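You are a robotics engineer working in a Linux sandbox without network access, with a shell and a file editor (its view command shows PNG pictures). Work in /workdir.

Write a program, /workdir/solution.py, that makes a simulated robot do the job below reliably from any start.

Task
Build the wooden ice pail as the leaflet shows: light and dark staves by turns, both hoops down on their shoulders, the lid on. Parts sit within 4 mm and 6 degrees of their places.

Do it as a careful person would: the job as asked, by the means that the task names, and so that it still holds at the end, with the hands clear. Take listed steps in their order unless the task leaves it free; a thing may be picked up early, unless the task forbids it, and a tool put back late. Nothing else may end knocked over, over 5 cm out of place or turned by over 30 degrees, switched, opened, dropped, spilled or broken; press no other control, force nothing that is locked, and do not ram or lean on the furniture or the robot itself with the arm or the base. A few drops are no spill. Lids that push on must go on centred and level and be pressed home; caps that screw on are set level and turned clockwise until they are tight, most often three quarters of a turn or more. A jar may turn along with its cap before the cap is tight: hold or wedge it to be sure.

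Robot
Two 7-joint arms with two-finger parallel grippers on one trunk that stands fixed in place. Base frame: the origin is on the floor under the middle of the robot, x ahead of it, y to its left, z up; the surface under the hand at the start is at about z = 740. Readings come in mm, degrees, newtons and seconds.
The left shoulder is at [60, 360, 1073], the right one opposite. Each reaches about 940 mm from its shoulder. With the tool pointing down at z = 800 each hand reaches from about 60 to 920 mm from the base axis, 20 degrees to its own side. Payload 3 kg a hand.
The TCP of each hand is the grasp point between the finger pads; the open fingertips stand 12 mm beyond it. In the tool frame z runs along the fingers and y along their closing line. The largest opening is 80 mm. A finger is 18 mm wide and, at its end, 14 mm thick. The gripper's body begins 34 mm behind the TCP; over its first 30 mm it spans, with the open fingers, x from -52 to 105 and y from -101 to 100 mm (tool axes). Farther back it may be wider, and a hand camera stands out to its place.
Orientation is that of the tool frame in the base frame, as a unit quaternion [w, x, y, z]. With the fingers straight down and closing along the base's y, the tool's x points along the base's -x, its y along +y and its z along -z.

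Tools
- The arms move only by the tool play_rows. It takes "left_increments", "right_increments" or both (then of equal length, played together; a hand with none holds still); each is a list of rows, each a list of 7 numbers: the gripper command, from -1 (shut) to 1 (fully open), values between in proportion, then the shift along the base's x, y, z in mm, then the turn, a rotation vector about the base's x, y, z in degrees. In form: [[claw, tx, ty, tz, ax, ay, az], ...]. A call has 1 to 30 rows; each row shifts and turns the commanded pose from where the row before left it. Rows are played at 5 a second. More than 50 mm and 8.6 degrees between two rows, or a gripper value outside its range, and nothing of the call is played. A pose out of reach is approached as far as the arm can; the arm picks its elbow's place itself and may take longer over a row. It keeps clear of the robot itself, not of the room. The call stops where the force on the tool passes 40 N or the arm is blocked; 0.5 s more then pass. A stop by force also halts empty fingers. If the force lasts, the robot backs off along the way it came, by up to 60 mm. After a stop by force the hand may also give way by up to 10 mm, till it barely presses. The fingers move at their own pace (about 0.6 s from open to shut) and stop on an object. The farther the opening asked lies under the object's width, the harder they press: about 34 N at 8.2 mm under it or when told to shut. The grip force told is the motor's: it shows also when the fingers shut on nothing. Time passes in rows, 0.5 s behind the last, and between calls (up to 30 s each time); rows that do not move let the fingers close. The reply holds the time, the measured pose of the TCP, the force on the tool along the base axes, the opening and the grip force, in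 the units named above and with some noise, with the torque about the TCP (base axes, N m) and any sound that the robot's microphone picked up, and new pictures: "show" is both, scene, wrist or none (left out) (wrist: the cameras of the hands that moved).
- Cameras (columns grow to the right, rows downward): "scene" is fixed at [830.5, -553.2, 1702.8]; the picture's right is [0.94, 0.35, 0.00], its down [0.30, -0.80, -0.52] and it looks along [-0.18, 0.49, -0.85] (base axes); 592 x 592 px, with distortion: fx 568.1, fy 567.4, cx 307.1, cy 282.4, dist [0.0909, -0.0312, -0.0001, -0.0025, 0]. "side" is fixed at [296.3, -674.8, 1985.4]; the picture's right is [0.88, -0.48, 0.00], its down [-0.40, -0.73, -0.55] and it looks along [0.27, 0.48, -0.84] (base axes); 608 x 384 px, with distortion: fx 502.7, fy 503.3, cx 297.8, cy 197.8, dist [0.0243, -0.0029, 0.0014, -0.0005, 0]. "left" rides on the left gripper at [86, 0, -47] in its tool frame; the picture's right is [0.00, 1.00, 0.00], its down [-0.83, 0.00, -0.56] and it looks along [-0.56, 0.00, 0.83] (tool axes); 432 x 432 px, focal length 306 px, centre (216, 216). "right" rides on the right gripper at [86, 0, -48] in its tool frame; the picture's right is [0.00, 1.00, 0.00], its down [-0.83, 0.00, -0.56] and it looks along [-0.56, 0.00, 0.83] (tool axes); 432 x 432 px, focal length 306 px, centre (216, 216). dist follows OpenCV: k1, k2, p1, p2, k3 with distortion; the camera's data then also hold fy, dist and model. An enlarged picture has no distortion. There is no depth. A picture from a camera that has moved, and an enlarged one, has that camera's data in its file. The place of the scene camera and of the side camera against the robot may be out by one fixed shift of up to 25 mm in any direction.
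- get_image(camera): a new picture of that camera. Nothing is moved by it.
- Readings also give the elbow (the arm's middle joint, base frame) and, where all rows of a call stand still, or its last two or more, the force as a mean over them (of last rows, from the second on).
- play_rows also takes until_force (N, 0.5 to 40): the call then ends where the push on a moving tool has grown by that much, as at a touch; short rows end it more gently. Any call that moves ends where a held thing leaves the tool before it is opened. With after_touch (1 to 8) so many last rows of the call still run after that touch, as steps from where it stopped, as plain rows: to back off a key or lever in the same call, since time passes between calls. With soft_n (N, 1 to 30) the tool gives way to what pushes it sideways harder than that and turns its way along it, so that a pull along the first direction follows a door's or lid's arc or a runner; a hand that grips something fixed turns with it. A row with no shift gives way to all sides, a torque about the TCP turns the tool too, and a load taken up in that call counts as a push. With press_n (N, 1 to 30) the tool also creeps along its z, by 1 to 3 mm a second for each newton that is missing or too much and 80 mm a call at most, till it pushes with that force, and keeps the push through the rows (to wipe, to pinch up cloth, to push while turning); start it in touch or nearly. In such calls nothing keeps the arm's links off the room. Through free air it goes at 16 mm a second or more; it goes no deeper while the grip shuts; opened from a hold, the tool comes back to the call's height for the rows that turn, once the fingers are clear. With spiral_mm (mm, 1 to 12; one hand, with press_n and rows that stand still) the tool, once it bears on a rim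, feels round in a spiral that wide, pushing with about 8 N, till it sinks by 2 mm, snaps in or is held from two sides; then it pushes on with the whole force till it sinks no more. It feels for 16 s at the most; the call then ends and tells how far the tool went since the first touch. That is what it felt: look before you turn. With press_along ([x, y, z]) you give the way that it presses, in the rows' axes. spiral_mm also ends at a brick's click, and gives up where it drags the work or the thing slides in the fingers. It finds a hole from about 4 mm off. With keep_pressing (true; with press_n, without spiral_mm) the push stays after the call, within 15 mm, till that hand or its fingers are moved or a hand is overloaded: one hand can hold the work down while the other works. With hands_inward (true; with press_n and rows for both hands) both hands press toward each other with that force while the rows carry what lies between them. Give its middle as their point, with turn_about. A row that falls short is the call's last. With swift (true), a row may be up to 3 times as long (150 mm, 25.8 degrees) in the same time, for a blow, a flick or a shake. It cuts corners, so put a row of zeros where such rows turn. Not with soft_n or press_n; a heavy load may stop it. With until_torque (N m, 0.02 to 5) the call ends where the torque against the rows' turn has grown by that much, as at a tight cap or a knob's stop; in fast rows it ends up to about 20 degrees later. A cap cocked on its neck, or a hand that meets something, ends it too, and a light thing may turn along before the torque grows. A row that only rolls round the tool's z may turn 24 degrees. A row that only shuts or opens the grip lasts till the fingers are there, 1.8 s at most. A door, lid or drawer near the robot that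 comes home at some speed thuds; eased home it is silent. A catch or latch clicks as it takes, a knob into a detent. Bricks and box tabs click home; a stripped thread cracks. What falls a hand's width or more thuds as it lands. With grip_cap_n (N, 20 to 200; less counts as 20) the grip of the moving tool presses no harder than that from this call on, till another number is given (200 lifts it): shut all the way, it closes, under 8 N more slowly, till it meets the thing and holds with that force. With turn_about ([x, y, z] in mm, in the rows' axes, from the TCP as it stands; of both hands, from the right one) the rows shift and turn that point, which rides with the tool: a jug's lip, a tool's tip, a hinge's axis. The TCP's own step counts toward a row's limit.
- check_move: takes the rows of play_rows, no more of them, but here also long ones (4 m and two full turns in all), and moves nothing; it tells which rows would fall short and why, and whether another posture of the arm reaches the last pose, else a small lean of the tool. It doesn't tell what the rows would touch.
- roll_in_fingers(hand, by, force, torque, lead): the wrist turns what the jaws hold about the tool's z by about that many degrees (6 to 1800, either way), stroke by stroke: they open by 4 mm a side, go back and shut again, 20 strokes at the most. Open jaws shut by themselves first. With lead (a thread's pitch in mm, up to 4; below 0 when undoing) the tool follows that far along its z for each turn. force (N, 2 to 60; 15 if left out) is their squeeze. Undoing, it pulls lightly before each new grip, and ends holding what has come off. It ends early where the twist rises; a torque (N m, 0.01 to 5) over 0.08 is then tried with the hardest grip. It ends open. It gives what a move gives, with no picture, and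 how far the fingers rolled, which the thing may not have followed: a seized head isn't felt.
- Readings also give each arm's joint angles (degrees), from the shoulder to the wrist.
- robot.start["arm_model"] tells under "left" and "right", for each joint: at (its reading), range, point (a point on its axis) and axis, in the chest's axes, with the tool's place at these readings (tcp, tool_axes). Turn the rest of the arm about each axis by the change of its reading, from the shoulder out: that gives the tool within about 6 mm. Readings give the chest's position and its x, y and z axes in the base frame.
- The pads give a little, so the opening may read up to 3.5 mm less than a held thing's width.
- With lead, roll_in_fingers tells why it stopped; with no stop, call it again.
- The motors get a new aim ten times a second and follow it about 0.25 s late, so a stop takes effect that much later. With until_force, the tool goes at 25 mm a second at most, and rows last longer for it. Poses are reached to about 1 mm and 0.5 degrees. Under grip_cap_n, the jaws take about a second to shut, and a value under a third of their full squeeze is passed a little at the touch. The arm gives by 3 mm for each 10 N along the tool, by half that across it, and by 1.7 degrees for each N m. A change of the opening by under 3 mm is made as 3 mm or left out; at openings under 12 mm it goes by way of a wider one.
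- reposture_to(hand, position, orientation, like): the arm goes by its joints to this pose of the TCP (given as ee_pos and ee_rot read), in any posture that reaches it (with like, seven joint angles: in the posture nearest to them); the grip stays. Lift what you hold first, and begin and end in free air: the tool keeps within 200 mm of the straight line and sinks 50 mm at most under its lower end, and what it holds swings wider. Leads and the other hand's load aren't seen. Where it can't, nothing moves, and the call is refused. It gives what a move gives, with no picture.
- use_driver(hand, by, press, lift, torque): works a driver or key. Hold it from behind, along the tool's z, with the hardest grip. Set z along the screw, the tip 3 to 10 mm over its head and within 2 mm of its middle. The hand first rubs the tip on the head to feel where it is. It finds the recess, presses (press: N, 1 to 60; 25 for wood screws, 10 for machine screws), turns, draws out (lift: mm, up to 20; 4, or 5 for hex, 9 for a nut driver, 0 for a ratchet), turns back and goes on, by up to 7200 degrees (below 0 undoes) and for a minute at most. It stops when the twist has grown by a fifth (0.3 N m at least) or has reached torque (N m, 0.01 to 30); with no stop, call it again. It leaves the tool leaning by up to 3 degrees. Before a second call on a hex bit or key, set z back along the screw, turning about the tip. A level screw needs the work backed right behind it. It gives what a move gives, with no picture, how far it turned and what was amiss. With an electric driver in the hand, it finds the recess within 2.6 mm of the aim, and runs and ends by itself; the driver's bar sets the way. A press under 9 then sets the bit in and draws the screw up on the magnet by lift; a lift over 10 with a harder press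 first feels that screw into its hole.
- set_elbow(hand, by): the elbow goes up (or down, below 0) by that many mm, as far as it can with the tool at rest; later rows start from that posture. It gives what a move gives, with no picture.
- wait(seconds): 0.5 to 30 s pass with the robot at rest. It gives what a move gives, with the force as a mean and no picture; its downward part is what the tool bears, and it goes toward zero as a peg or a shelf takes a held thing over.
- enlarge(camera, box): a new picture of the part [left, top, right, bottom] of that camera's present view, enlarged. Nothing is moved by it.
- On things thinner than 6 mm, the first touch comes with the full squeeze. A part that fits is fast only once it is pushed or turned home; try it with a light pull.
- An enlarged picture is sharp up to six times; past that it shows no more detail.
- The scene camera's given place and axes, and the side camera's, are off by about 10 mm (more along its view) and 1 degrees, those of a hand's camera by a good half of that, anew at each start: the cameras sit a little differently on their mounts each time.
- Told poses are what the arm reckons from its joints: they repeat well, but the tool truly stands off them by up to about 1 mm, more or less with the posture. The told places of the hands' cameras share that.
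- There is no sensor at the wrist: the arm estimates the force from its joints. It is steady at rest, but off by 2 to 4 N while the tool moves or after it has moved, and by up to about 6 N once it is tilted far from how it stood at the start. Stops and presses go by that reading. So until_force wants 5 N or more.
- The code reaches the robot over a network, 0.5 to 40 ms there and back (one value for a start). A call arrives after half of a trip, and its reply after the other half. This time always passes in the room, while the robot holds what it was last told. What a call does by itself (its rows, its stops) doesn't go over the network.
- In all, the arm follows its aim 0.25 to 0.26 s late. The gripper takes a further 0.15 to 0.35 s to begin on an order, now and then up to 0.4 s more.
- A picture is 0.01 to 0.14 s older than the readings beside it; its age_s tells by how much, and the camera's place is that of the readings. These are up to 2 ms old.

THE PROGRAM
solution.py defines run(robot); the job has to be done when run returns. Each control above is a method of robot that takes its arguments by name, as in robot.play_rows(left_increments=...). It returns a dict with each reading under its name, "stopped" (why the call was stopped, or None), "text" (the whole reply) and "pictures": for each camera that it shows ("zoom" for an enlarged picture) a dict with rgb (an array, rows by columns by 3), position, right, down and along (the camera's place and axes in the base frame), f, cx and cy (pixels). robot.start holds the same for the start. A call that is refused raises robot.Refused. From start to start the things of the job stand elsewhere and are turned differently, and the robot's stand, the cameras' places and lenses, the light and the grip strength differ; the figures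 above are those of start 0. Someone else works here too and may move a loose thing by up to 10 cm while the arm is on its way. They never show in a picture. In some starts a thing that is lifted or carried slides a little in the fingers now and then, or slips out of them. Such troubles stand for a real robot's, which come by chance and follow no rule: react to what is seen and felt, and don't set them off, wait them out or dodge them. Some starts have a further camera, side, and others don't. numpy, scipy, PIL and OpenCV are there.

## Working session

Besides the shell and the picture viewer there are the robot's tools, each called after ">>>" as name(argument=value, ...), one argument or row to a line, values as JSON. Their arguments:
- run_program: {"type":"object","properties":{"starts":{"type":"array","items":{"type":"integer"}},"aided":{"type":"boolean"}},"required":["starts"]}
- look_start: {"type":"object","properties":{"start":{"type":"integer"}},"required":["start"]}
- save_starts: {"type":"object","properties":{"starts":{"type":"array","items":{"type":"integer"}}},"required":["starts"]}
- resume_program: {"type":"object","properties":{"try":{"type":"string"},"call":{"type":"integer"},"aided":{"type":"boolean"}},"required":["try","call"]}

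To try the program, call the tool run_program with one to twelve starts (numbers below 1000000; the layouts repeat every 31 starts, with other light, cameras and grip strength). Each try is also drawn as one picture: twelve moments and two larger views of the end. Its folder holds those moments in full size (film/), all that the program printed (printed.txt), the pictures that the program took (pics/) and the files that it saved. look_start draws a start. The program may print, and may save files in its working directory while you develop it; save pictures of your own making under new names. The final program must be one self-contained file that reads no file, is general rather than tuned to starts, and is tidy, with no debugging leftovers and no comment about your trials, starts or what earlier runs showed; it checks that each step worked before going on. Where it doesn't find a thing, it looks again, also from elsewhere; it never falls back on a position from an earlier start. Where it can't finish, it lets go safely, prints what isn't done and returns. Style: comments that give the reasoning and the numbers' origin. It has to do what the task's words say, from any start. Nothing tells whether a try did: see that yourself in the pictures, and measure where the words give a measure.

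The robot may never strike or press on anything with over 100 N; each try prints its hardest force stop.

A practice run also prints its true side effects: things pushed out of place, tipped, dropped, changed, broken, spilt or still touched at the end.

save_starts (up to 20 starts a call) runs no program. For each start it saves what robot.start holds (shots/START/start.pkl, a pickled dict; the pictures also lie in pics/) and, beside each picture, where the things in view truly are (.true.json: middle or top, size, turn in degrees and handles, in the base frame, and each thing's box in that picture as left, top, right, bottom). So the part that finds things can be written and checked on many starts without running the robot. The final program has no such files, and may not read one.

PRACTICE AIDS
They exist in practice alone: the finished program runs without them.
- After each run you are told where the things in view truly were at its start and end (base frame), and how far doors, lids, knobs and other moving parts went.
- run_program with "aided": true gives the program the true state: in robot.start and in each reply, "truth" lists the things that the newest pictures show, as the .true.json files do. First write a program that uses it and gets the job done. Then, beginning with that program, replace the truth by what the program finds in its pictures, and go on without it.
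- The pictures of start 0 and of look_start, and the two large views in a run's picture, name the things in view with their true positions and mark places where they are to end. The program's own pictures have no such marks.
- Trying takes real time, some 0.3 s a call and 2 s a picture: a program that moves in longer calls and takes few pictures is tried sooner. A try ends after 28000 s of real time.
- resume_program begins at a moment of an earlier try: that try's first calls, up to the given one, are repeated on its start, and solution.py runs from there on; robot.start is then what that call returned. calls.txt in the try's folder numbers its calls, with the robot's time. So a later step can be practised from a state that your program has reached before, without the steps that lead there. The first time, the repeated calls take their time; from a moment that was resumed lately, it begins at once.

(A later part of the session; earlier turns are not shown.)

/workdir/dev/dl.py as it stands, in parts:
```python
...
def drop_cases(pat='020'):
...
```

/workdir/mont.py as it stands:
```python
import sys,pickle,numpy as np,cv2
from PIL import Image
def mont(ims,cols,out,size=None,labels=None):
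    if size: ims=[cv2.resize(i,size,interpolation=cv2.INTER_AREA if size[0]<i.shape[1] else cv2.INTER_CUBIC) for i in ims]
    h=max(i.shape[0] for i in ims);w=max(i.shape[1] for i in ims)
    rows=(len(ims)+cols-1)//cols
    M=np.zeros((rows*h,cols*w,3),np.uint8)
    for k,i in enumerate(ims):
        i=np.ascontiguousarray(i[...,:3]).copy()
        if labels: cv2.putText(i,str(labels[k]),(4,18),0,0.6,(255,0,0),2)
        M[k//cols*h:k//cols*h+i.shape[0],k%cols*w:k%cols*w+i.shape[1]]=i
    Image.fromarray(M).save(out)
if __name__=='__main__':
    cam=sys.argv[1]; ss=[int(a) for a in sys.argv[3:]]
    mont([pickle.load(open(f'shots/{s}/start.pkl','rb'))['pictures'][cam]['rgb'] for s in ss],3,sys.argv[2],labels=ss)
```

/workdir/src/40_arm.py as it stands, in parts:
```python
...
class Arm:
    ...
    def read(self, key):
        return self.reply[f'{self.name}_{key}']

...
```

```bash
cd /workdir && cat src/60_bench.py
```

```text
# ------------------------------------------------------ seeing the work place

PARKED_JOINTS = (-22, -30, 21, 150, 43, 45, -70)       # elbow up and in, the same for both arms
HEADROOM = 14.0
TABLE_HALF = (255, 520)     # the board and 100 mm round it


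class Bench:
    """Both arms, and what is known of the things in front of them."""

    def __init__(self, robot):
        self.arms = [Arm(robot, 'left'), Arm(robot, 'right')]
        self.board, self.foot, self.parts = None, None, []

    def other(self, arm):
        return self.arms[arm is self.arms[0]]

    def things(self):
        return [t for t in [self.board, self.foot] + self.parts if t]

    def pail(self):
        return [self.foot] + [p for p in self.parts if p.seat is not None]

    def cloud(self, things):
        return np.vstack([apply(t.pose(), t.shape.cloud) for t in things] + [np.zeros((0, 3))])

    # ---- moving about

    def safe_height(self, arm, T):
        """The TCP's height at which the hand and its load pass over everything."""
        held = [p for p in self.parts if any(a.held is p for a in self.arms)]
        # Before the survey, nothing is taller than a stave.
        top = max(BOARD_Z + STAVE_HEIGHT, *self.cloud([t for t in self.things() if t not in held])[:, 2], 0)
        lowest = (corners_of(np.vstack([finger_boxes(80), BODY_BOXES])) @ T[2, :3]).min()
        if arm.held:
            lowest = min(lowest, -hang(arm.held, T[:3, :3], inv(arm.held.node.T)))
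        return top + HEADROOM - lowest

    def clear_above(self, arm, extra=0.0):
        """The hand's pose, raised clear of everything and by extra more."""
        return raised(arm.aim, max(0.0, self.safe_height(arm, arm.aim) + extra - arm.aim[2, 3]))

    def travel(self, arm, T):
        """Takes a hand to a pose over the tops of all things."""
        self.make_way(arm)
        if norm(T[:2, 3] - arm.aim[:2, 3]) < 6 and norm(to_vector(inv(T) @ arm.aim)[3:]) < 3:
            arm.move(T)
        else:
            arm.move(*arm.route(arm.aim, T, max(self.safe_height(arm, arm.aim), self.safe_height(arm, T))))

    def park(self, arm):
        """Draws a hand back out of the other one's way, with its camera on the pail.  It goes there
        into its natural posture: left to itself the elbow wanders outwards as the wrist turns."""
        middle = self.foot.pose()[1, 3] if self.foot else 0.0
        T = pose((500, np.clip(middle, -90, 90) - 330 * arm.side, 1090), tool_axes(40 * arm.side, 28))
        if norm(T[:3, 3] - arm.aim[:3, 3]) > 45 or norm(to_vector(inv(T) @ arm.aim)[3:]) > 5:
            high = self.clear_above(arm, 50)        # a move by the joints may sink 50 mm on its way
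            arm.move(self.clear_above(arm), arm.within_reach(high))
            if not arm.reposture(T, PARKED_JOINTS):
                arm.move(*arm.route(arm.aim, T, high[2, 3]))
        if not arm.held:
            arm.jaws(80)        # wide open, the fingers are out of the picture's middle

    def make_way(self, arm):
        self.park(self.other(arm))

    def view_from(self, arm, point, distance, yaw, tilt, points=None, margin=10.0):
        """A picture of a point; yaw counts from the arm's own heading."""
        T = arm.camera_pose(point, distance, heading(point - arm.shoulder) + yaw, tilt)
        self.travel(arm, arm.within_reach(raised(T, max(0.0, self.safe_height(arm, T) - T[2, 3]))))
        arm.settle()
        return arm.picture(points, margin)

    def overview(self, aside=0.0):
        """Two pictures from each hand, which together show the board and the table round it."""
        views = []
        for arm in self.arms:
            for x, y, z, tilt in ((560, 230, 1080, 0), (724, 250, 1056, -20)):
                self.travel(arm, arm.within_reach(pose((x, (aside - y) * arm.side, z), tool_axes(0, tilt))))
                arm.settle()
                views.append(arm.picture())
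        return views

    # ---- finding things

    def try_poses(self, views, thing, poses, doubt):
        """Fits a thing from each pose, and leaves it at the fit that the pictures support best."""
        others = [t for t in self.things() if t is not thing]
        best = (0.0, thing.pose())
        for T in poses:
            thing.put(T, doubt)
            best = max(best, (support(fit([(v, thing) for v in views], [thing.node], others)), thing.pose()),
                       key=lambda entry: entry[0])
        thing.put(best[1], doubt)
        return best[0]

    def calibrate(self):
        """Finds how the cameras really sit on the hands, from views of the foot from all round.
        The board's height is known, and that fixes what turning the hand can't."""
        foot, views, matches = self.foot, [], []
        for arm in self.arms:
            for distance, yaw, tilt in ((270, -65, 10), (330, 0, 0), (290, 0, 22), (270, 65, 10)):
                views.append(self.view_from(arm, foot.middle(), distance, yaw, tilt, self.cloud([foot]), 25))
        for view in views:
            # Each picture is first fitted by itself, since its camera may be 10 mm off.
            T = search([view], foot.shape, [foot.pose() @ turned('z', a) for a in span(8, 4)], (27, 27), 3)[0]
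            alone = Thing('foot', foot.shape, Node(T, (10, 10, 10, 1, 1, 5)))
            found = fit([(view, alone)], [alone.node])
            if support(found) > SURE:
                found[0].thing = foot
                matches += found
        views = [m.view for m in matches]
        if any(sum(v.mount is arm.mount for v in views) < 3 for arm in self.arms):
            return False
        foot.node.believe(STANDING)
        nodes = [foot.node] + [arm.mount for arm in self.arms] + [v.tool for v in views]
        adjust(matches, nodes, 100, 5)
        fit([(v, foot) for v in views], nodes, schedule=NARROW)
        # Had the foot been moved between the pictures, the fit would have to shift the hands.
        if max(norm(v.tool.T[:3, 3] - v.told[:3, 3]) for v in views) < 3:
            return True
        for arm in self.arms:
            arm.mount.T = arm.mount.prior.copy()
        return False

    def find_foot(self, views):
        foot = Part('foot', 'foot', np.eye(4))
        poses = [pose((760, 0, BOARD_Z), rot('z', a)) for a in np.arange(0, 45, 7.5)]
        scores = []
        for T in search(views, foot.shape, poses, (190, 255), 8, count=4):
            # The cameras aren't calibrated yet, so each picture gets a fit of its own.
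            each = [Thing('foot', foot.shape, Node(T, (10, 10, 10, 1, 1, 5))) for _ in views]
            scores.append((support(fit(list(zip(views, each)), [t.node for t in each])), T))
        score, T = max(scores, key=lambda entry: entry[0])
        # The foot looks the same every 45 degrees; slot 0 is the one nearest to 15 degrees left of ahead.
        foot.put(pose(T[:3, 3], rot('z', 15 + wrap(heading(T[:3, 0]) - 15, 45))), STANDING)
        return foot if score > SURE else None

    def find_board(self, views):
        board = Part('board', 'board', np.eye(4))
        poses = [pose((760, 0, BOARD_Z), rot('z', a)) for a in span(7, 1)]
        poses = search(views, board.shape, poses, (128, 190), 6, count=3)
        return board if self.try_poses(views, board, poses, STANDING) > SURE - 0.1 else None

    def find(self, part, views, centre, half, fallen=False):
        """Searches an area of the table for a part at rest; True if it is surely found."""
        kind, others = part.kind, [t for t in self.things() if t is not part]
        poses = spun(kind, resting(kind, centre), np.arange(0, 360, 12) if kind == 'stave' else np.arange(0, 45, 7.5))
        if fallen and kind in ('stave', 'liner'):       # the others are too low to topple
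            poses += spun(kind, resting(kind, centre, -90), np.arange(0, 180, 7.5))
        poses = search(views, part.shape, poses, half, 6, count=12)
        # No part stands where another one does.
        poses = [T for T in poses if all(norm((apply(T, part.shape.middle) - t.middle())[:2]) > 25
                                         for t in others if t is not self.board)][:4]
        before = part.pose()
        if self.try_poses(views, part, [U for T in poses for U in lookalikes(kind, T)], LOOSE) > SURE:
            return True
        part.put(before, LOOSE)
        return False

    def find_dropped(self, part, views, centre, half):
        """Searches an area of the table for a part that may lie anyhow and on anything; True if it is surely found."""
        others, before = [t for t in self.things() if t is not part], part.pose()
        for view in views:
            view.overlook(others)
        poses = search(views, part.shape, list(attitudes(part.kind, centre)), half, 6, (), 8, Ground(others))
        for view in views:
            view.overlook([])
        if self.try_poses(views, part, [U for T in poses for U in lookalikes(part.kind, T)], ANYHOW) > SURE + 0.06:
            return True
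        part.put(before, LOOSE)
        return False

    def find_staves(self, views):
        """The staves start in the board's holders; the four that look brightest are the light ones."""
        staves = [Part('stave', 'stave', self.board.pose() @ pose(h + (6.5, 0, 0), rot('z', 180))) for h in HOLDERS]
        self.parts += staves
        for stave in staves:
            if self.try_poses(views, stave, [stave.pose()], STANDING) < SURE:
                if not self.find(stave, views, stave.middle(), (130, 130)):
                    return False
        shades = []
        for stave in staves:
            # Each picture is exposed by itself, so a stave is compared with the board in the same one.
            pairs = [(v.colour(stave, self.things()), v.colour(self.board, self.things())) for v in views]
            shades.append(np.mean([a[1] / b[1] for a, b in pairs if a is not None and b is not None]))
        for rank, k in enumerate(np.argsort(shades)):
            staves[k].name = 'dark stave' if rank < 4 else 'light stave'
        return True

    def find_rest(self, views):
        for kind in ('liner', 'lid', 'drain plate', 'brass hoop', 'black hoop'):
            part = Part(kind, kind, np.eye(4))
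            if not self.find(part, views, self.board.middle(), TABLE_HALF):
                return False
            self.parts.append(part)
        return True

    def survey(self):
        """Finds everything, looking again from other places if something is missed."""
        calibrated = False
        for aside in (0, 70, -50, 120):
            self.board, self.parts = None, []
            views = self.overview(aside)
            self.foot = self.find_foot(views)
            calibrated = calibrated or (self.foot and self.calibrate())
            if self.foot and calibrated:
                self.board = self.find_board(views)
                if self.board and self.find_staves(views) and self.find_rest(views):
                    return
        raise Setback('the parts were not all found')

    def find_on_pail(self, part, views):
        """Looks for a part that has dropped onto the pail, into its place or askew above it."""
        if norm((part.middle() - self.foot.middle())[:2]) > 100:
            return False
        turns = [0] if is_round(part.kind) else np.arange(0, 360 if part.kind == 'stave' else 180, 45)
        poses = [self.foot.pose() @ seat @ from_vector((0, 0, 0, *tilt, 0))
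                 for seat in seats(part.kind, turns) for tilt in grid(span(10, 10), span(10, 10))]
        rivals = scan(views, part.shape, poses, grid(span(9, 3), span(9, 3), np.arange(0, 110, 3)), 3,
                      [t for t in self.things() if t is not part], 3)
        return self.refit(views, part, rivals, LOOSE) > SURE

    def unseat_missing(self, views):
        """Takes parts off the list of the seated that should show well on the pail but don't; returns them."""
        matches = pair_up(list(itertools.product(views, self.pail()[1:])), self.things(), 2, 1)
        missing = [p for p in self.pail()[1:] if support(matches, p) < 0.25
                   and sum(m.share.sum() for m in matches if m.thing is p) > 25]
        for part in missing:
            part.seat = None
            part.put(part.pose(), LOOSE)
        return missing

    def look_round(self):
        """Looks over the whole table again, and finds whatever is no longer where it was."""
        for aside in (0, 70, -50, 120):
            views = self.overview(aside)
            for arm in self.arms:
                self.park(arm)
                arm.settle()
                views.append(arm.picture())
            if self.see_pail(views, 130):
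                self.unseat_missing(views)
                loose = [p for p in self.parts if p.seat is None]
                moved = [p for p in loose if self.refit(views, p, [], LOOSE) < SURE]
                missing = [p for p in moved if not (self.find_on_pail(p, views)
                                                    or self.find(p, views, p.middle(), (130, 130), True)
                                                    or self.find(p, views, self.board.middle(), TABLE_HALF, True))]
                if not missing:
                    return
            else:
                missing = [self.foot]
        raise Setback(f'the {missing[0].name} is not found')

    # ---- looking closely

    def refit(self, views, part, rivals, doubt, margin=0.06):
        """Fits a part from where it is believed to be and from rival poses (base frame).  A rival
        has to be better by a margin.  Returns the support of the fit that is kept."""
        node, others = part.node, [t for t in self.things() if t is not part]
        back = inv(node.parent.world()) if node.parent else np.eye(4)
        believed, fits = node.T.copy(), []
        for k, T in enumerate([believed] + [back @ T for T in rivals]):
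            if all(max(misfit(part.kind, T, U)) > 1.5 for _, _, U in fits):
                node.believe(doubt, T)
                score = support(fit([(v, part) for v in views], [node], others))
                fits.append((score - margin * (k > 0), score, node.T.copy()))
        _, score, T = max(fits, key=lambda entry: entry[0])
        if is_round(part.kind):         # its turn about its axis can't be seen, and is kept
            T = T @ turned('z', heading((inv(T) @ believed)[:3, 0]))
        node.believe(doubt, T if score > SURE else believed)
        return score

    def look_at(self, arm, part, views):
        """Adds a picture to the views of a part at rest, and measures it; False if it isn't there."""
        arm.settle()
        views.append(arm.picture(self.cloud([part]), 18))
        others = [t for t in self.things() if t is not part]
        rivals = search(views, part.shape, spun(part.kind, part.pose(), span(12, 3)), (16, 16), 2, others)
        if has_fallen(part.pose()):
            rivals += lookalikes(part.kind, rivals[0])
        if self.refit(views, part, rivals, LOOSE if has_fallen(part.pose()) else KNOWN) < SURE:
            return False
        return support(pair_up([(views[-1], part)], others, 2, 1)) > SURE - 0.08

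    def see_held(self, arm, views):
        """Measures how the held part sits in the fingers; False if it can't be made out."""
        part = arm.held
        part.node.T = from_vector(to_vector(part.node.T @ arm.grip.T) * (1, 0, 1, 0, 1, 0)) @ inv(arm.grip.T)
        shifts = grid(span(9, 1.5), [0], span(12, 1.5)) @ arm.at[:3, :3].T
        poses = [arm.at @ turned('y', turn) @ part.node.T for turn in span(30, 1.5)]
        rivals = scan(views, part.shape, poses, shifts, 1.5, [t for t in self.things() if t is not part], 2)
        return self.refit(views, part, rivals, PADS) > SURE

    def see_pail(self, views, reach=20.0):
        """Measures where the pail stands, up to reach from where it did; False if it can't be made out."""
        pail, node = self.pail(), self.foot.node
        believed = node.T.copy()

        def fit_from(T):
            node.believe(STANDING, pose((*T[:2, 3], BOARD_Z), rot('z', heading(T[:3, 0]))))
            for part in pail[1:]:
                part.put(part.seat, SEATED, node)
            score = support(fit(list(itertools.product(views, pail)), [p.node for p in pail], self.things()))
            return score, [p.node.T.copy() for p in pail]

        best = fit_from(believed)
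        step, turn, count = (2, 12, 1) if reach <= 20 else (5, 21, 3)
        for T in search(views, joined(pail), [believed @ turned('z', a) for a in span(turn, 3)], (reach, reach), step,
                        [t for t in self.things() if t not in pail], count):
            if max(misfit('foot', T, best[1][0])) > 3:
                rival = fit_from(T)
                best = rival if rival[0] > best[0] + 0.04 else best
        for part, T in zip(pail, best[1]):
            part.node.T = T
        if best[0] < SURE - 0.08:
            node.T = believed
        return best[0] >= SURE - 0.08

    def from_other(self, arm, points):
        """A picture from the parked hand while arm works."""
        view = self.other(arm).picture(points, 10)
        view.hands.append(Thing('hand', hand_shape(np.vstack([finger_boxes(arm.width()), BODY_BOXES])), arm.node))
        return view

    def watch(self, arm, points):
        """As from_other, but the two arms' reckonings differ by a millimetre or two, so the
        pail is used to line the picture up; None if that fails."""
        view = self.from_other(arm, points)
        pail, camera = self.pail(), view.camera()
        shifts = grid(span(6, 1), span(6, 1), [0]) @ camera[:3, :3].T
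        T = scan([view], joined(pail), [self.foot.pose()], shifts, 1.0, [t for t in self.things() if t not in pail])[0]
        view.tool.believe((1.5, 1.5, 1.5, 0.15, 0.15, 0.15), self.foot.pose() @ inv(T) @ view.told)
        matches = fit([(view, p) for p in pail], [view.tool], self.things(), NARROW)
        return view if support(matches) > SURE - 0.08 else None
```

```bash
cd /workdir && cat src/70_job.py; cat mk.sh rs.sh; cat dev/hooks.py dev/drop.py dev/drop1.py dev/dl.py dev/t7.py dev/fake.py
```

```text
# ---------------------------------------------------------------- the job

ORDER = ('light stave', 'dark stave', 'black hoop', 'brass hoop', 'liner', 'drain plate', 'lid')
TRIES = 9               # steps in a row that bring no part on, before giving up
LOOK_HEIGHT = 75.0      # from this far above a grip, the part is in the middle of the picture


def way_in(kind):
    """Offsets from a part's seat (in its own axes): where it is measured above the pail, and
    where it is lined up once more, just short of the tightest place."""
    if kind == 'stave':
        # 6 mm further out, its bevelled sides clear the neighbours by 2.3 mm.
        return (6, 0, STAVE_HEIGHT + 16), (6, 0, FOOT_TOP - GROOVE_FLOOR + 5)
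    if kind == 'black hoop':        # it has to pass the upper shoulder, with 0.6 mm to spare
        return (0, 0, STAVE_HEIGHT - LOWER_SHOULDER + 26), (0, 0, UPPER_SHOULDER - LOWER_SHOULDER + 4)
    depth = {'brass hoop': STAVE_HEIGHT - UPPER_SHOULDER + 1, 'liner': PAIL_TOP - FOOT_TOP,
             'drain plate': LINER_HEIGHT - LINER_FLOOR, 'lid': LID_PLUG}[kind]
    return (0, 0, depth + 26), (0, 0, depth + 4)


class Job(Planner):
    # ---- taking and letting go

    def take(self, plan):
        """Brings open fingers down round the part and shuts them.  False if the part turns
        out to stand a little elsewhere, and the plan has to be made anew."""
        part, arm, grip = plan.part, plan.arm, plan.grip
        planned, views = part.pose(), []
        above = planned @ grip.T
        above = raised(above, max(LOOK_HEIGHT, self.safe_height(arm, above) - above[2, 3]))
        # Someone may have moved it, so it is measured again: from 45 mm aside, where a
        # stave shows its face, and from just above.
        self.travel(arm, min((above @ pose((0, y, 0)) for y in (45, -45)), key=arm.stretch))
        arm.jaws(grip.coming)
        for rise in (30.0, 0.0):
            if not self.look_at(arm, part, views):
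                raise Setback(f'the {part.name} is not where it was')
            if max(misfit(part.kind, planned, part.pose())) > 6:
                return False
            if rise:
                arm.move(part.pose() @ inv(planned) @ above)
            if not arm.feel(raised(part.pose() @ grip.T, rise), 10, 5.0):
                raise Setback(f'the hand met something on its way down to the {part.name}')
        arm.jaws(0)
        part.tried.append(arm.aim)
        part.put(inv(arm.at) @ part.pose(), PADS, arm.node)
        arm.held, arm.grip, part.seat = part, grip, None
        if not arm.holds():
            self.let_go(arm)
            raise Setback(f'the fingers missed the {part.name}')
        return True

    def carry(self, arm, T):
        """Lifts the held part clear, slowly at first, and takes it to a tool pose."""
        if not arm.feel(raised(arm.aim, 18), 15, 3.0):
            raise Setback(f'the {arm.held.name} did not come up: {arm.stopped}')
        arm.move(self.clear_above(arm), step=25.0)
        self.travel(arm, T)

    def tool_for(self, arm, place, offset=(0, 0, 0)):
        """The tool pose that puts the held part at an offset from a place."""
        return self.foot.pose() @ place @ pose(offset) @ inv(arm.held.node.T)

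    def let_go(self, arm):
        arm.held.put(arm.held.pose(), LOOSE)
        arm.held = None
        arm.jaws(arm.grip.leaving)
        arm.feel(raised(arm.aim, 25), 10, 5.0)

    def free_hands(self):
        """Puts what is held back where it was taken from, and draws both hands back."""
        for arm in self.arms:
            part = arm.held
            if part and arm.width() > 1.0:
                try:
                    arm.feel(self.clear_above(arm), 20, 5.0)
                    self.travel(arm, raised(part.tried[-1], 45))
                    arm.put_down(part.tried[-1], 15)
                except Setback as setback:
                    print(f'While putting the {part.name} back: {setback}')
            if part and arm.width() > 1.0:
                self.let_go(arm)
            elif part:          # it has fallen, and is looked for under the hand first
                T = part.pose()
                part.put(pose((*T[:2, 3], BOARD_Z), rot('z', heading(T[:3, 0]))), LOOSE)
                arm.held = None
            arm.feel(self.clear_above(arm), 20, 5.0)
        for arm in self.arms:
            self.park(arm)

    # ---- putting a part on the pail

    def measure(self, arm, held_too):
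        """Measures the pail from the working hand, and perhaps the held part against it."""
        part = arm.held
        arm.settle()
        if not arm.holds():
            raise Setback(f'the {part.name} has slipped out')
        points = self.cloud(self.pail() + [part])
        views = [arm.picture(points, 6)]
        if not self.see_pail(views):
            raise Setback('the pail is not where it was')
        if held_too:
            views += filter(None, [self.watch(arm, points)])
            if not self.see_held(arm, views):
                raise Setback(f'the {part.name} is not seen in the fingers')

    def lower(self, arm, place):
        """Brings the held part down from above the pail; True if it comes to bear at its seat's height."""
        kind = arm.held.kind
        high, low = way_in(kind)
        self.measure(arm, True)
        arm.move(self.tool_for(arm, place, high))
        if not arm.feel(self.tool_for(arm, place, low), 8, 5.0):
            return False
        # Low down, a stave is hidden by its neighbours, and only the pail can be measured.
        self.measure(arm, kind != 'stave')
        if not all(arm.feel(self.tool_for(arm, place, offset), 8, 1.5) for offset in (low, (0, 0, low[2]))):
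            return False
        # Slowly past the mouth, and onto the seat with about 7 N.
        height = low[2]
        for stop, step in ((height - 10, 1.5), (3.0, 5.0), (-5.0, 1.0)):
            if stop < height and not arm.feel(self.tool_for(arm, place, (0, 0, stop)), 7, step):
                break
            height = min(height, stop)
        arm.ease()
        return arm.holds() and abs(arm.at[2, 3] - self.tool_for(arm, place)[2, 3]) < 1.8

    def withdraw(self, arm, place):
        """Takes the held part back up the way it came."""
        if not arm.holds():
            raise Setback(f'the {arm.held.name} has slipped out')
        for offset in way_in(arm.held.kind)[::-1]:
            T = self.tool_for(arm, place, offset)
            rise = T[2, 3] - arm.aim[2, 3]
            if rise > 0 and not (arm.feel(raised(arm.aim, rise), 15, 5.0) and arm.feel(T, 15, 2.0)):
                raise Setback(f'the {arm.held.name} is stuck')

    def inspect(self, part, place):
        """Looks at the pail from both sides, and counts the part as seated only if it is seen there."""
        for arm in self.arms:
            self.park(arm)
        points = self.cloud(self.pail() + [part])
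        self.arms[0].settle()
        views = [self.arms[0].picture(points, 10)]
        if not self.see_pail(views):
            raise Setback('the pail is not where it was')
        views += filter(None, [self.watch(self.arms[0], points)])
        part.put(place, PLACED, self.foot.node)
        rivals = scan(views, part.shape, [part.pose()], grid(span(6, 1.5), span(6, 1.5), np.arange(0, 50, 1.5)), 1.5,
                      [t for t in self.things() if t is not part])
        score = self.refit(views, part, rivals, PLACED)
        off, angle = misfit(part.kind, place, part.node.T)
        if score < SURE or off > 2.5 or angle > 3.0:        # well inside the 4 mm and 6 degrees allowed
            part.put(part.pose(), LOOSE)
            raise Setback(f'the {part.name} is not seen in its place')
        part.seat = place
        if self.unseat_missing(views):
            raise Setback('a part has come off the pail')

    def add(self, plan):
        arm, place = plan.arm, plan.place
        if self.take(plan):
            self.carry(arm, self.tool_for(arm, place, way_in(plan.part.kind)[0]))
            for _ in range(3):
                if self.lower(arm, place):
                    self.let_go(arm)
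                    self.inspect(plan.part, place)
                    return
                self.withdraw(arm, place)
            raise Setback(f'the {plan.part.name} does not go in')

    # ---- making room and reach

    def set_aside(self, part, keep_clear=np.zeros((0, 3))):
        """Stands a part upright on a free spot of the board."""
        plan = self.plan(part, self.free_spots(part, keep_clear))
        if not plan:
            raise Setback(f'no way to move the {part.name}')
        arm = plan.arm
        if self.take(plan):
            self.carry(arm, self.tool_for(arm, plan.place, (0, 0, 40)))
            arm.settle()
            # A stave stands only if it is let go within 5 degrees of upright.
            if part.kind == 'stave':
                points = self.cloud([part])
                self.see_held(arm, [arm.picture(points, 15), self.from_other(arm, points)])
                arm.move(self.tool_for(arm, plan.place, (0, 0, 40)))
            arm.put_down(self.tool_for(arm, plan.place, (0, 0, -6)), 16)
            self.let_go(arm)
            self.park(arm)

    def draw_pail(self, stave, way):
        """Slides the pail through some poses by a stave that stands in its groove."""
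        place, plan = stave.seat, self.plan(stave, [stave.seat])
        if not plan:
            raise Setback('no way to take hold of the pail')
        arm = plan.arm
        if self.take(plan):
            # The stave is raised 1.5 mm, so that it doesn't press the foot onto the board.
            for T in [self.foot.pose()] + way:
                if not arm.feel(T @ place @ pose((0, 0, 1.5)) @ inv(stave.node.T), 15, 3.0):
                    break
            self.foot.put(stave.pose() @ inv(place), STANDING)
            stave.tried = [arm.aim]
            self.measure(arm, False)
            # The foot trails a little, so the stave is stood straight in it again.
            arm.put_down(self.tool_for(arm, place, (0, 0, -3)), 4.5)
            self.let_go(arm)
            self.drawn = True
        self.inspect(stave, place)

    # ---- the leaflet's steps

    def to_do(self):
        """The parts that aren't on the pail, in the leaflet's order; of staves the nearest first."""
        return sorted((p for p in self.parts if p.seat is None),
                      key=lambda p: (ORDER.index(p.name), norm(p.middle() - self.foot.middle())))

    def advance(self, part):
        """Puts a part on, or does what has to be done first."""
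        places = self.free_seats(part)
        for place in places:
            if max(misfit(part.kind, self.foot.pose() @ place, part.pose())) < 3:     # it has dropped right in
                return self.inspect(part, place)
        if has_fallen(part.pose()):
            return self.set_aside(part)
        # The far slots are beyond reach where the foot stands at first.
        better = self.work_place() if part.kind == 'stave' else None
        if better:
            way, lane, blockers = better
            if blockers:
                return self.set_aside(blockers[0], lane)
            places = [self.handle_seat()]
            for stave in self.pail()[1:]:
                if np.allclose(stave.seat, places[0]):
                    return self.draw_pail(stave, way)
        plan = self.plan(part, places, BLOCKER_COST)
        if not plan:
            return self.set_aside(part)
        if plan.blockers:
            return self.set_aside(plan.blockers[0], self.hand_room(plan, STAVE_HEIGHT + 10))
        return self.add(plan)

    def build(self):
        self.survey()
        fewest, tries, trouble = len(self.parts), 0, None
        while self.to_do():
            if len(self.to_do()) < fewest:
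                fewest, tries = len(self.to_do()), 0
            tries += 1
            if tries > TRIES:
                raise Setback(trouble or 'no headway')
            try:
                if trouble:
                    self.free_hands()
                    self.look_round()
                    trouble = None
                self.advance(self.to_do()[0])
            except Setback as setback:
                trouble = str(setback)
                print(f'Setback: {trouble}.')


def run(robot):
    job = Job(robot)
    try:
        job.build()
        print('The pail is built.')
    except (Setback, robot.Refused) as trouble:
        print(f'Not finished: {trouble}.  Not on the pail:', ', '.join(p.name for p in job.to_do()) or 'any part')
        try:
            job.free_hands()
        except (Setback, robot.Refused) as trouble:
            print(f'The hands could not be drawn back: {trouble}.')
#!/bin/bash
cd /workdir
if [ "$1" = final ]; then cat src/[0-9]*.py > solution.py; else cat src/[0-9]*.py dev/hooks.py $@ > solution.py; fi
python -m pyflakes solution.py 2>/dev/null; python -c "import solution" ; rm -f log.txt
#!/bin/bash
# rs.sh RUN CALL [extra]
cd /workdir; f=$(printf "/workdir/runs/$1/state%04d.pkl" $2)
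python - "$f" <<'PY'
import sys,pickle,base64
b=base64.b64encode(open(sys.argv[1],'rb').read()).decode()
s=open('/workdir/dev/resume_t.py').read().replace("pickle.load(open('STATEFILE', 'rb'))",f"pickle.loads(__import__('base64').b64decode('{b}'))")
open('/workdir/dev/resume.py','w').write(s)
PY
./mk.sh dev/resume.py $3


# ======== DEV HOOKS ========
import pickle, time as _time, traceback, os, functools
np.set_printoptions(precision=2, suppress=True, linewidth=170)
_T0 = _time.time(); _LOG = open('log.txt', 'w'); _N = [0]; _J = [None]; _DEPTH = [0]
def note(*a):
    r = _J[0].arms[0].robot
    print(f'[{r.n:4d} t{r.t:6.1f}]' + ' ' * _DEPTH[0], *a, file=_LOG, flush=True)
class Rec:
    def __init__(s, r): s.r = r; s.start = r.start; s.Refused = r.Refused; s.n = 0; s.t = 0; s.truth = None; s.pics = []; s.elbow = 0; s.relbow = 0
    def __getattr__(s, n):
        f = getattr(s.r, n)
        def g(**k):
            s.n += 1
            try: o = f(**k)
            except s.Refused as e: note('REFUSED', n, str(e)[:300]); raise
            s.t = o.get('time', s.t) or s.t
            if 'left_elbow' in o: s.elbow = max(s.elbow, o['left_elbow'][1]); s.relbow = min(s.relbow, o['right_elbow'][1])
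            if o.get('truth'): s.truth = o['truth']
            if n in ('get_image', 'enlarge'): s.pics.append((s.n, list(o['pictures'].values())[0]))
            if o.get('stopped'):
                h = 'left' if 'left_increments' in k else 'right'
                note('STOP', o['stopped'][10:75], o.get(h + '_contact_force'), o.get(h + '_ee_pos'), 'w', o.get(h + '_grip_width'), *([o.get(h + '_elbow'), o.get(h + '_joint angles')] if 'asked' not in o['stopped'] else []), [l for l in o['text'].split('\n') if 'sound' in l or 'heard' in l])
            elif n == 'check_move' and 'every row' not in o['text']: note('check', o['text'][:200].replace('\n', ' '))
            elif 'text' in o and n == 'play_rows':
                ex = [l for l in o['text'].split('\n') if any(w in l for w in ('sound', 'heard', 'short'))]
                if ex: note('TEXT', ex)
            return o
        return g
_CASES = []
def _overlay(view, things, others, tag, n):
    j = _J[0]; r = j.arms[0].robot; arm = [a for a in j.arms if a.mount is view.mount][0]
    _CASES.append(dict(n=n, tag=tag, pic=view.index, tool=view.tool.T.copy(), mount=view.mount.T.copy(), arm=arm.name, width=arm.width(), subject=j.things().index(things[0]),
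                       things=[(t.name, t.kind, t.pose().copy(), t.seat) for t in j.things()]))
    k = 1.5
    im = cv2.resize(view.rgb, None, fx=k, fy=k, interpolation=cv2.INTER_CUBIC)
    for t in things:
        e = view.edges_of(t, others)
        if len(e[0]) < 3: continue
        m = Match(view, t, e, 2, 1)
        u = view.pixels(apply(inv(view.camera()) @ t.pose(), e[0]))
        for p, h in zip(u, m.hits):
            cv2.circle(im, tuple(int(round(v * 16)) for v in (p + 0.5) * k - 0.5), 14, (0, 255, 0) if h else (255, 0, 0), -1, cv2.LINE_AA, 4)
    cv2.imwrite(f'o{n:04d}_{tag}.jpg', im[::-1, ::-1, ::-1], [cv2.IMWRITE_JPEG_QUALITY, 85])
def _v(T): return to_vector(T)
def _wrap(cls, name, after=None, before=None):
    if not hasattr(cls, name): return
    f = getattr(cls, name)
    @functools.wraps(f)
    def g(self, *a, **k):
        if before: before(self, *a, **k)
        _DEPTH[0] += 1
        try: r = f(self, *a, **k)
        except Setback as e:
            if not getattr(e, 'noted', 0): note('SETBACK in', name, e, _sups()); e.noted = 1; _flush(_J[0], _J[0].things(), 'fail') if _J[0].things() else 0
            raise
        finally: _DEPTH[0] -= 1
        if after: after(self, r, *a, **k)
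        return r
    setattr(cls, name, g)
_last = {}
_pic = Arm.picture
def _picture(self, *a, **k):
    v = _pic(self, *a, **k); v.index = len(self.robot.pics) - 1; _last.setdefault('views', []).append((self.robot.n, v)); return v
Arm.picture = _picture
_sup = support
def support(*a, **k):
    r = _sup(*a, **k); _last.setdefault('sup', []).append(round(float(r), 2)); return r
def _sups():
    s = _last.pop('sup', []); return s if len(s) < 9 else s[:4] + ['..'] + s[-4:]
def _after_measure(s, r, arm, held_too):
    p = arm.held; place = _last['place']
    note('meas', held_too, 'off', _v(inv(s.foot.pose() @ place) @ p.pose()), 'inhand', _v(p.node.T @ inv(_last['grip0'])), 'foot', _v(s.foot.pose())[[0, 1, 2, 5]], _sups(), 'F', arm.read('contact_force'))
    _flush(s, [p] + s.pail(), 'meas')
def _flush(s, things, tag):
    for n, v in _last.pop('views', []): _overlay(v, things, s.things(), tag, n)
def _after_look(s, r, arm, part, views):
    note('look', part.name, r, _v(part.pose()), _sups())
    _flush(s, [part], 'look')
def _after_lift(s, r, plan):
    arm, part = plan.arm, plan.part
    if not r: return note('take: moved')
    note('took', part.name, 'w', arm.width(), 'f', arm.read('finger_force'), 'inhand', _v(part.node.T @ inv(_last['grip0'])), _sups(), 'F', arm.read('contact_force'))
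    _flush(s, [part], 'took')
def _after_inspect(s, r, part, place):
    note('inspect', part.name, _v(inv(s.foot.pose() @ place) @ part.pose()), 'foot', _v(s.foot.pose())[[0, 1, 2, 5]], _sups())
    _flush(s, [part] + [p for p in s.pail() if p is not part], 'insp')
def _after_lower(s, r, arm, place):
    note('lower', r, 'off', _v(inv(s.foot.pose() @ place) @ arm.held.pose()), 'F', arm.read('contact_force'), arm.read('wrist_torque'))
def _after_plan(s, r, part, places, *a):
    if not r: note('plan none', part.name); return
    arm, grip, place = r.arm, r.grip.T, r.place; _last['grip0'] = inv(grip); _last['place'] = place
    pick, put = part.pose() @ grip, s.foot.pose() @ place @ grip
    note('plan', part.name, arm.name, 'cost %.1f' % r.cost, 'slot %.0f' % heading(place[:3, 0]), (s.foot.pose() @ place)[:2, 3], 'yaw %.0f>%.0f' % (arm.angles(pick)[0], arm.angles(put)[0]), 'tilt %.0f>%.0f' % (180 - lean(pick), -arm.angles(put)[1][1]), 'stretch %.0f %.0f' % (arm.stretch(pick), arm.stretch(put)), [b.name for b in r.blockers])
def _after_survey(s, r):
    for t in s.things(): note(t.name, _v(t.pose()))
    _flush(s, s.things(), 'survey')
def _checkpoint(s, part):
    robots = [a.robot for a in s.arms]; replies = [a.reply for a in s.arms]
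    for a in s.arms: a.robot = a.reply = None
    state = {'mounts': [a.mount.T for a in s.arms], 'claws': [a.claw for a in s.arms], 'things': [(t.name, t.kind, t.node.T, t.seat) for t in s.things()]}
    for a, r, q in zip(s.arms, robots, replies): a.robot, a.reply = r, q
    pickle.dump(state, open(f'state{robots[0].n:04d}.pkl', 'wb'))
    note('=== add', part.name)
_wrap(Job, 'measure', _after_measure); _wrap(Job, 'look_at', _after_look); _wrap(Job, 'take', _after_lift); _wrap(Job, 'carry'); _wrap(Job, 'add'); _wrap(Job, 'draw_pail', None, lambda s, p, w: note('draw to', _v(w[0])[5], _v(w[-1]), 'from', _v(s.foot.pose()))); _wrap(Job, 'set_aside', lambda s, r, p, *a: (note('set aside', p.name, _v(p.pose()), _sups()), _flush(s, [p], 'aside'))); _wrap(Job, 'free_hands', lambda s, r: note('hands free')); _wrap(Job, 'look_round', _after_survey); _wrap(Job, 'inspect', _after_inspect); _wrap(Job, 'reach_for'); _wrap(Job, 'plan', _after_plan)
_wrap(Job, 'survey', _after_survey); _wrap(Job, 'advance', None, _checkpoint)
_wrap(Job, 'calibrate', lambda s, r: note('calib', r, [_v(inv(TOLD_MOUNT) @ a.mount.T) for a in s.arms], _v(s.foot.pose()), _sups()))
_wrap(Job, 'find_foot', lambda s, r, v: note('foot', r and _v(r.pose()), _sups()))
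_wrap(Job, 'find_board', lambda s, r, v: note('board', r and _v(r.pose()), _sups()))
_wrap(Job, 'find_staves', lambda s, r, v: note('staves', r, _sups()))
_wrap(Job, 'find', lambda s, r, p, *a, **k: note('find', p.name, r, _v(p.pose()), sorted(_last.pop('sup', []))[::-1][:6]))
_wrap(Job, 'lower', _after_lower)
_wrap(Arm, 'reposture', lambda s, r, *a: _last.setdefault(s.name, note('parked', r, s.read('joint angles'), s.read('elbow')) or 1) if s.name not in _last or not r else 0)
_wrap(Job, 'see_held', lambda s, r, arm, v: note('held', r, _v(arm.held.node.T @ arm.grip.T)) if arm.grip.width > 40 else 0)
_wrap(Job, 'find_on_pail', lambda s, r, p, v: note('on pail', p.name, r, _v(p.pose()), _sups()))
def _parts_support(s, views):
    ms = pair_up(list(itertools.product(views, s.pail()[1:])), s.things(), 2, 1)
    note('PARTS', ' '.join('%s %.2f/%d' % (p.name[:2], _sup(ms, p), sum(m.share.sum() for m in ms if m.thing is p)) for p in s.pail()[1:]))
_wrap(Job, 'unseat_missing', lambda s, r, v: _last.pop('sup', 0), _parts_support)
_init = Job.__init__
def _job_init(self, robot):
    _J[0] = self; _init(self, robot)
Job.__init__ = _job_init
_run = run
def run(robot):
    r = Rec(robot)
    try: _run(r)
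    except Exception: traceback.print_exc(); note(traceback.format_exc())
    finally:
        pickle.dump(r.pics, open('pics.pkl', 'wb')); pickle.dump(_CASES, open('cases.pkl', 'wb'))
        print('calls', r.n, 'pics', len(r.pics), 'robot time', r.t, 'real %.0f' % (_time.time() - _T0), 'cpu %.0f' % _time.process_time(), 'elbows', r.elbow, r.relbow)

# ---- deliberate drops (development only)
_rng = np.random.default_rng(int(abs(hash(str(_time.time()))) % 1e9)); _DROP = {}
_play = Arm.play
def _drop_play(self, poses, **o):
    if _DROP.get('arm') is self:
        _DROP['call'] += 1
        if _DROP['call'] == _DROP['at']:
            r = min(int(_DROP['frac'] * len(poses)), len(poses) - 1, 26); poses = poses[:r + 3]; rows = self.rows(poses)
            for row in rows[r:]: row[0] = (self.width() + 8) / 40 - 1
            self.reply = self.robot.play_rows(**{self.name + '_increments': rows}); self.at = self.aim = self.measured()
            self.play([self.aim]) if not _DROP.clear() else 0
            note('DROPPED', self.held.name, 'near', poses[r][:3, 3])
            raise Setback('dropped on purpose')
    return _play(self, poses, **o)
Arm.play = _drop_play
_carry = Job.carry
def _drop_carry(self, arm, T):
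    p = arm.held; p.drops = getattr(p, 'drops', 0)
    if _rng.random() < drop_chance(self, p):
        p.drops += 1
        _DROP.update(arm=arm, call=0, at=2 if _rng.random() < LIFT_SHARE else 3, frac=_rng.uniform(0.05, 0.95))
    try: _carry(self, arm, T)
    finally: _DROP.clear()
Job.carry = _drop_carry
LIFT_SHARE = 0.35
def drop_chance(s, p): return 0.7 if p.kind == 'stave' else 0
_S = []
def _look_round(self):
    views = self.overview(0)
    for arm in self.arms:
        self.park(arm); arm.settle(); views.append(arm.picture())
    r = self.arms[0].robot
    lost = [p for p in self.parts if getattr(p, 'drops', 0) and p.seat is None]
    self.parts = [p for p in self.parts if p not in lost]
    self.see_pail(views, 130)
    _S.append(dict(pics=[(v.index, v.mount.T.copy()) for v in views], things=[(t.name, t.kind, t.pose().copy(), t.seat) for t in self.things()], lost=[(p.name, p.pose().copy()) for p in lost], truth=list(_TR)))
    _TR.clear(); _last.pop('views', 0)
    pickle.dump(_S, open('drops.pkl', 'wb'))
Job.look_round = _look_round
_TR = []
_pic2 = Arm.picture
def _picture2(self, *a, **k):
    v = _pic2(self, *a, **k); _TR.append(self.robot.truth); del _TR[:-6]; return v
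Arm.picture = _picture2
_to_do = Job.to_do
Job.to_do = lambda s: [p for p in _to_do(s) if p.kind == 'stave']
exec(open('/workdir/dev/fake.py').read())
def drop_cases(pat='020'):
    out=[]
    for r in sorted(glob.glob(f'/workdir/runs/{pat}_*')):
        S=pickle.load(open(r+'/drops.pkl','rb')); pics=pickle.load(open(r+'/pics.pkl','rb')); old=[]
        for k,d in enumerate(S):
            if not d['lost']: continue
            tr={}
            for T in d['truth']:
                for t in (T['things'] if isinstance(T,dict) else T) or []:
                    if 'stave' in t['name']: tr[tuple(np.round(np.array(t['centre'])/4))]=t
            known=[apply(T,SHAPES[kk].middle) for n,kk,T,s in d['things'] if kk=='stave']
            new=[t for t in tr.values() if t['name']==d['lost'][0][0] and all(norm(np.array(t['centre'])-c)>9 for c in known)]
            fresh=[t for t in new if all(norm(np.array(t['centre'])-c)>5 for c in old)]
            old=[np.array(t['centre']) for t in tr.values() if all(norm(np.array(t['centre'])-c)>9 for c in known)]
            out.append(dict(run=r.split('/')[-1],k=k,d=d,pics=[(pics[i][1],m) for i,m in d['pics']],fresh=fresh,old=[c for c in old if all(norm(c-t['centre'])>1 for t in fresh)]))
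    return out
def job_of(c):
    s=Job(Fake()); ts=[Part(n,k,T) for n,k,T,seat in c['d']['things']]
    s.board,s.foot,s.parts=ts[0],ts[1],ts[2:]
    for t,(n,k,T,seat) in zip(ts,c['d']['things']):
        t.seat=seat
        if seat is not None: t.put(inv(s.foot.pose())@T,SEATED,s.foot.node)
    views=[]
    for p,m in c['pics']:
        v=View(p,Node(m)); v.hands=[Thing('f',hand_shape(finger_boxes(80)),v.tool)]; views.append(v)
    for a in s.arms: a.at=a.aim=pose((500,-330*a.side,1090),tool_axes(40*a.side,28))
    n,T=c['d']['lost'][0]; part=Part(n,'stave',T); s.parts.append(part)
    return s,views,part
if __name__=='__main__':
    for i,c in enumerate(drop_cases()):
        B=inv(c['d']['things'][0][2]); n,T=c['d']['lost'][0]
        print(i,c['run'],n[:5],apply(B,T[:3,3])[:2].round(),'->',[(apply(B,t['centre']).round().tolist(),t['yaw'],t['tilt']) for t in c['fresh']],len(c['old']))
exec(open('/workdir/dev/dl.py').read().split("if __name__")[0])
_sup=support; SUP=[]
def support(*a,**k):
    r=_sup(*a,**k); SUP.append(round(float(r),2)); return r
cs=drop_cases(); res={}
print({k:len(v.sparse) for k,v in SHAPES.items()},len(list(attitudes('stave',np.zeros(3)))))
for i in [int(a) for a in sys.argv[2:]] or range(int(sys.argv[1]),len(cs),2):
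    c=cs[i]; s,views,part=job_of(c); t=time.time()
    # earlier drops that were left lying are known from their own results
    for j in range(i):
        f=f'/tmp/found{j}.pkl'
        if cs[j]['run']==c['run'] and os.path.exists(f):
            p=Part('old','stave',pickle.load(open(f,'rb'))); s.parts.append(p); s.refit(views,p,[],ANYHOW)
    SUP.clear()
    ok=s.find_dropped(part,views,np.r_[part.middle()[:2],800],(130,130))
    err=[round(norm(part.middle()-t['centre']),1) for t in c['fresh']]
    if ok: pickle.dump(part.pose(),open(f'/tmp/found{i}.pkl','wb'))
    best=np.array(SUP); 
    print(i,ok,'err',err,'lean %.0f'%lean(part.pose()),[t['tilt'] for t in c['fresh']],'at',int(best.argmax()),sorted(SUP)[::-1][:6],'%.0fs'%(time.time()-t),flush=True)
exec(open('/workdir/dev/lib.py').read())
import json
class Fake:
    class Refused(Exception): pass
    start=pickle.load(open('/workdir/shots/0/start.pkl','rb'))
def job_from_state(f):
    s=Job(Fake()); st=pickle.load(open(f,'rb'))
    for a,T in zip(s.arms,st['mounts']): a.mount.T=T
    ts=[Part(n,k,T) for n,k,T,seat in st['things']]
    s.board,s.foot,s.parts=ts[0],ts[1],ts[2:]
    for t,(n,k,T,seat) in zip(ts,st['things']):
        t.seat=seat
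        if seat is not None: t.put(seat,SEATED,s.foot.node)
    return s
Bench.make_way=lambda s,a:None
Arm.can_follow=lambda s,t:True
def truth(n):
    out={}
    for f in glob.glob(f'/workdir/shots/{n}/**/*.true.json',recursive=True):
        d=json.load(open(f)); d=d if isinstance(d,list) else d['things']
        for t in d:
            if 'centre' in t: out[(t['name'],round(t['centre'][0]),round(t['centre'][1]))]=t
    return list(out.values())
def job_from_truth(n):
    s=Job(Fake()); ts=truth(n)
    L=sorted([t for t in ts if t['name']=='light stave'],key=lambda t:t['centre'][1]); yaw=L[0]['yaw']+90
    B=pose((*L[0]['centre'][:2],BOARD_Z),rot('z',yaw))@pose((115.5,-105,0))
    s.board=Part('board','board',B)
    for k,h in enumerate(HOLDERS): s.parts.append(Part('light stave' if k<4 else 'dark stave','stave',B@pose(h+(6.5,0,0),rot('z',180))))
    names={'pail foot':'foot','black hoop':'black hoop','brass hoop':'brass hoop','steel liner':'liner','drain plate':'drain plate','pail lid':'lid'}
    for t in ts:
        if t['name'] in names:
            k=names[t['name']]; y=t['yaw'] if k!='foot' else 15+wrap(t['yaw']-15,45)
            p=Part(k,k,pose((*t['centre'][:2],BOARD_Z),rot('z',y)))
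            if k=='foot': s.foot=p
            else: s.parts.append(p)
    assert len(s.parts)==13,(n,len(s.parts))
    for a in s.arms: a.at=a.aim=pose((500,-330*a.side,1090),tool_axes(40*a.side,28))
    return s
```

```bash
cd /workdir && cat dev/lib.py | head -30; python dev/dl.py; rm -f /tmp/found*.pkl; cat > /tmp/t7run.sh <<'E'
cd /workdir
python - <<'P'
exec(open('/workdir/dev/dl.py').read().split("if __name__")[0])
cs=drop_cases()
runs=sorted({c['run'] for c in cs})
for h in (0,1):
    open(f'/tmp/idx{h}','w').write(' '.join(str(i) for i,c in enumerate(cs) if runs.index(c['run'])%2==h))
P
export OMP_NUM_THREADS=1
python dev/t7.py 0 $(cat /tmp/idx0) > /tmp/t7_0.txt 2>&1 &
python dev/t7.py 0 $(cat /tmp/idx1) > /tmp/t7_1.txt 2>&1 &
wait
E
nohup bash /tmp/t7run.sh > /dev/null 2>&1 &
```

```text
import glob,pickle,time,sys,os
sys.path.insert(0,'/workdir')
exec(compile(''.join(open(f).read() for f in sorted(glob.glob('/workdir/src/[0-9]*.py'))),'src','exec'))
from mont import mont
np.set_printoptions(precision=2,suppress=True,linewidth=150)
def overlay(view,things,others=(),k=2,matches=None):
    im=cv2.resize(view.rgb,None,fx=k,fy=k,interpolation=cv2.INTER_CUBIC)
    for t in things:
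        e=view.edges_of(t,others)
        if len(e[0])<3: continue
        m=Match(view,t,e,2,1)
        u=view.pixels(apply(inv(view.camera())@t.pose(),e[0]))
        for p,h in zip(u,m.hits):
            cv2.circle(im,tuple(int(round(v*16)) for v in (p+0.5)*k-0.5),16,(0,255,0) if h else (255,0,0),-1,cv2.LINE_AA,4)
    return im
0 020_start11 light [-42.  17.] -> [([-76.0, 55.0, 56.0], -90.0, 0)] 0
1 020_start11 dark  [-76.  68.] -> [([-109.0, 112.0, 24.0], 163.0, 114)] 1
2 020_start11 dark  [ -98. -102.] -> [([-79.0, -195.0, 14.0], -168.0, 90)] 2
3 020_start11 dark  [-74.  68.] -> [([-76.0, 66.0, 85.0], -120.0, 6)] 3
4 020_start11 dark  [ -90. -129.] -> [([-39.0, -190.0, 19.0], -125.0, 98)] 4
5 020_start12 light [-110.  107.] -> [([-123.0, 107.0, 57.0], -90.0, 9)] 0
6 020_start12 light [-111.  189.] -> [([-115.0, 189.0, 57.0], -90.0, 0)] 1
7 020_start12 light [-20.  78.] -> [([22.0, 119.0, 8.0], -99.0, 90)] 2
8 020_start12 light [-50. 184.] -> [([-71.0, 226.0, 57.0], -91.0, 0)] 3
9 020_start12 dark  [-108. -105.] -> [([-114.0, -105.0, 57.0], -90.0, 0)] 4
10 020_start12 dark  [-108. -187.] -> [([-113.0, -187.0, 58.0], -90.0, 0)] 5
11 020_start12 dark  [-107. -354.] -> [([-113.0, -353.0, 58.0], -90.0, 0)] 6
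12 020_start14 light [-35.   9.] -> [([-47.0, 21.0, 33.0], -93.0, 60)] 0
13 020_start14 light [-69.  95.] -> [([-35.0, 116.0, 7.0], -121.0, 90)] 1
14 020_start14 light [-110.  272.] -> [([-116.0, 272.0, 55.0], -93.0, 0)] 2
15 020_start14 light [-30.  12.] -> [([-81.0, 13.0, 31.0], -105.0, 65)] 3
16 020_start14 dark  [-108. -102.] -> [([-115.0, -103.0, 56.0], -92.0, 0)] 4
17 020_start14 dark  [-55. -63.] -> [([-20.0, -105.0, 15.0], -95.0, 90)] 5
18 020_start14 dark  [-28.  -0.] -> [([-23.0, -101.0, 14.0], -87.0, 90), ([-35.0, -72.0, 20.0], -137.0, 81)] 5
19 020_start14 dark  [-109. -355.] -> [([-114.0, -355.0, 56.0], -93.0, 0)] 7
20 020_start22 light [-52.  90.] -> [([-62.0, 104.0, 56.0], -42.0, 0)] 0
21 020_start22 light [ -6. -73.] -> [([25.0, -157.0, 17.0], 7.0, 94)] 1
22 020_start22 dark  [-109. -103.] -> [([-117.0, -105.0, 56.0], -89.0, 0)] 2
23 020_start22 dark  [-48. -62.] -> [([-48.0, -63.0, 66.0], -34.0, 0)] 3
24 020_start22 dark  [-57. -98.] -> [([-79.0, -179.0, 56.0], -56.0, 0)] 4
25 020_start25 light [-69.  53.] -> [([-23.0, 92.0, 7.0], -79.0, 90)] 0
26 020_start25 light [-83. 125.] -> [([-58.0, 100.0, 20.0], -157.0, 90)] 1
27 020_start25 light [-28.  -0.] -> [([-78.0, -35.0, 7.0], -15.0, 90)] 2
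28 020_start25 dark  [-82.  -4.] -> [([-85.0, -5.0, 86.0], -110.0, 2)] 3
29 020_start25 dark  [-86. -34.] -> [([-84.0, -87.0, 67.0], -93.0, 16)] 4
30 020_start25 dark  [-102. -204.] -> [([-192.0, -205.0, -1.0], -146.0, 99)] 5
31 020_start25 dark  [-109. -357.] -> [([-79.0, -5.0, 85.0], -109.0, 8), ([-116.0, -356.0, 55.0], -90.0, 0)] 5
32 020_start28 light [-49.  28.] -> [([-90.0, 74.0, 56.0], -90.0, 0)] 0
33 020_start28 light [-38.  22.] -> [([-66.0, -22.0, 7.0], -176.0, 90)] 1
34 020_start28 light [-79. 170.] -> [([-44.0, 265.0, 22.0], -36.0, 88)] 2
35 020_start28 light [-109.  355.] -> [([-116.0, 354.0, 56.0], -90.0, 0)] 3
36 020_start28 dark  [-50. -25.] -> [([-71.0, -164.0, 7.0], 178.0, 90)] 4
37 020_start4 light [-110.  105.] -> [([-116.0, 105.0, 56.0], -93.0, 0)] 0
38 020_start4 light [-110.  188.] -> [([-116.0, 187.0, 56.0], -92.0, 0)] 1
39 020_start4 light [-29.   1.] -> [([36.0, 33.0, 38.0], -60.0, 90)] 2
40 020_start4 dark  [-23.  30.] -> [([-29.0, 30.0, 87.0], -130.0, 2)] 3
41 020_start9 light [-34.  10.] -> [([-47.0, 15.0, 56.0], -91.0, 0)] 0
42 020_start9 light [-95. 157.] -> [([-171.0, 174.0, 5.0], -89.0, 109)] 1
43 020_start9 light [-35.  23.] -> [([6.0, 130.0, 7.0], 9.0, 90)] 2
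44 020_start9 light [-85. 249.] -> [([-64.0, 359.0, 7.0], -17.0, 90)] 3
```

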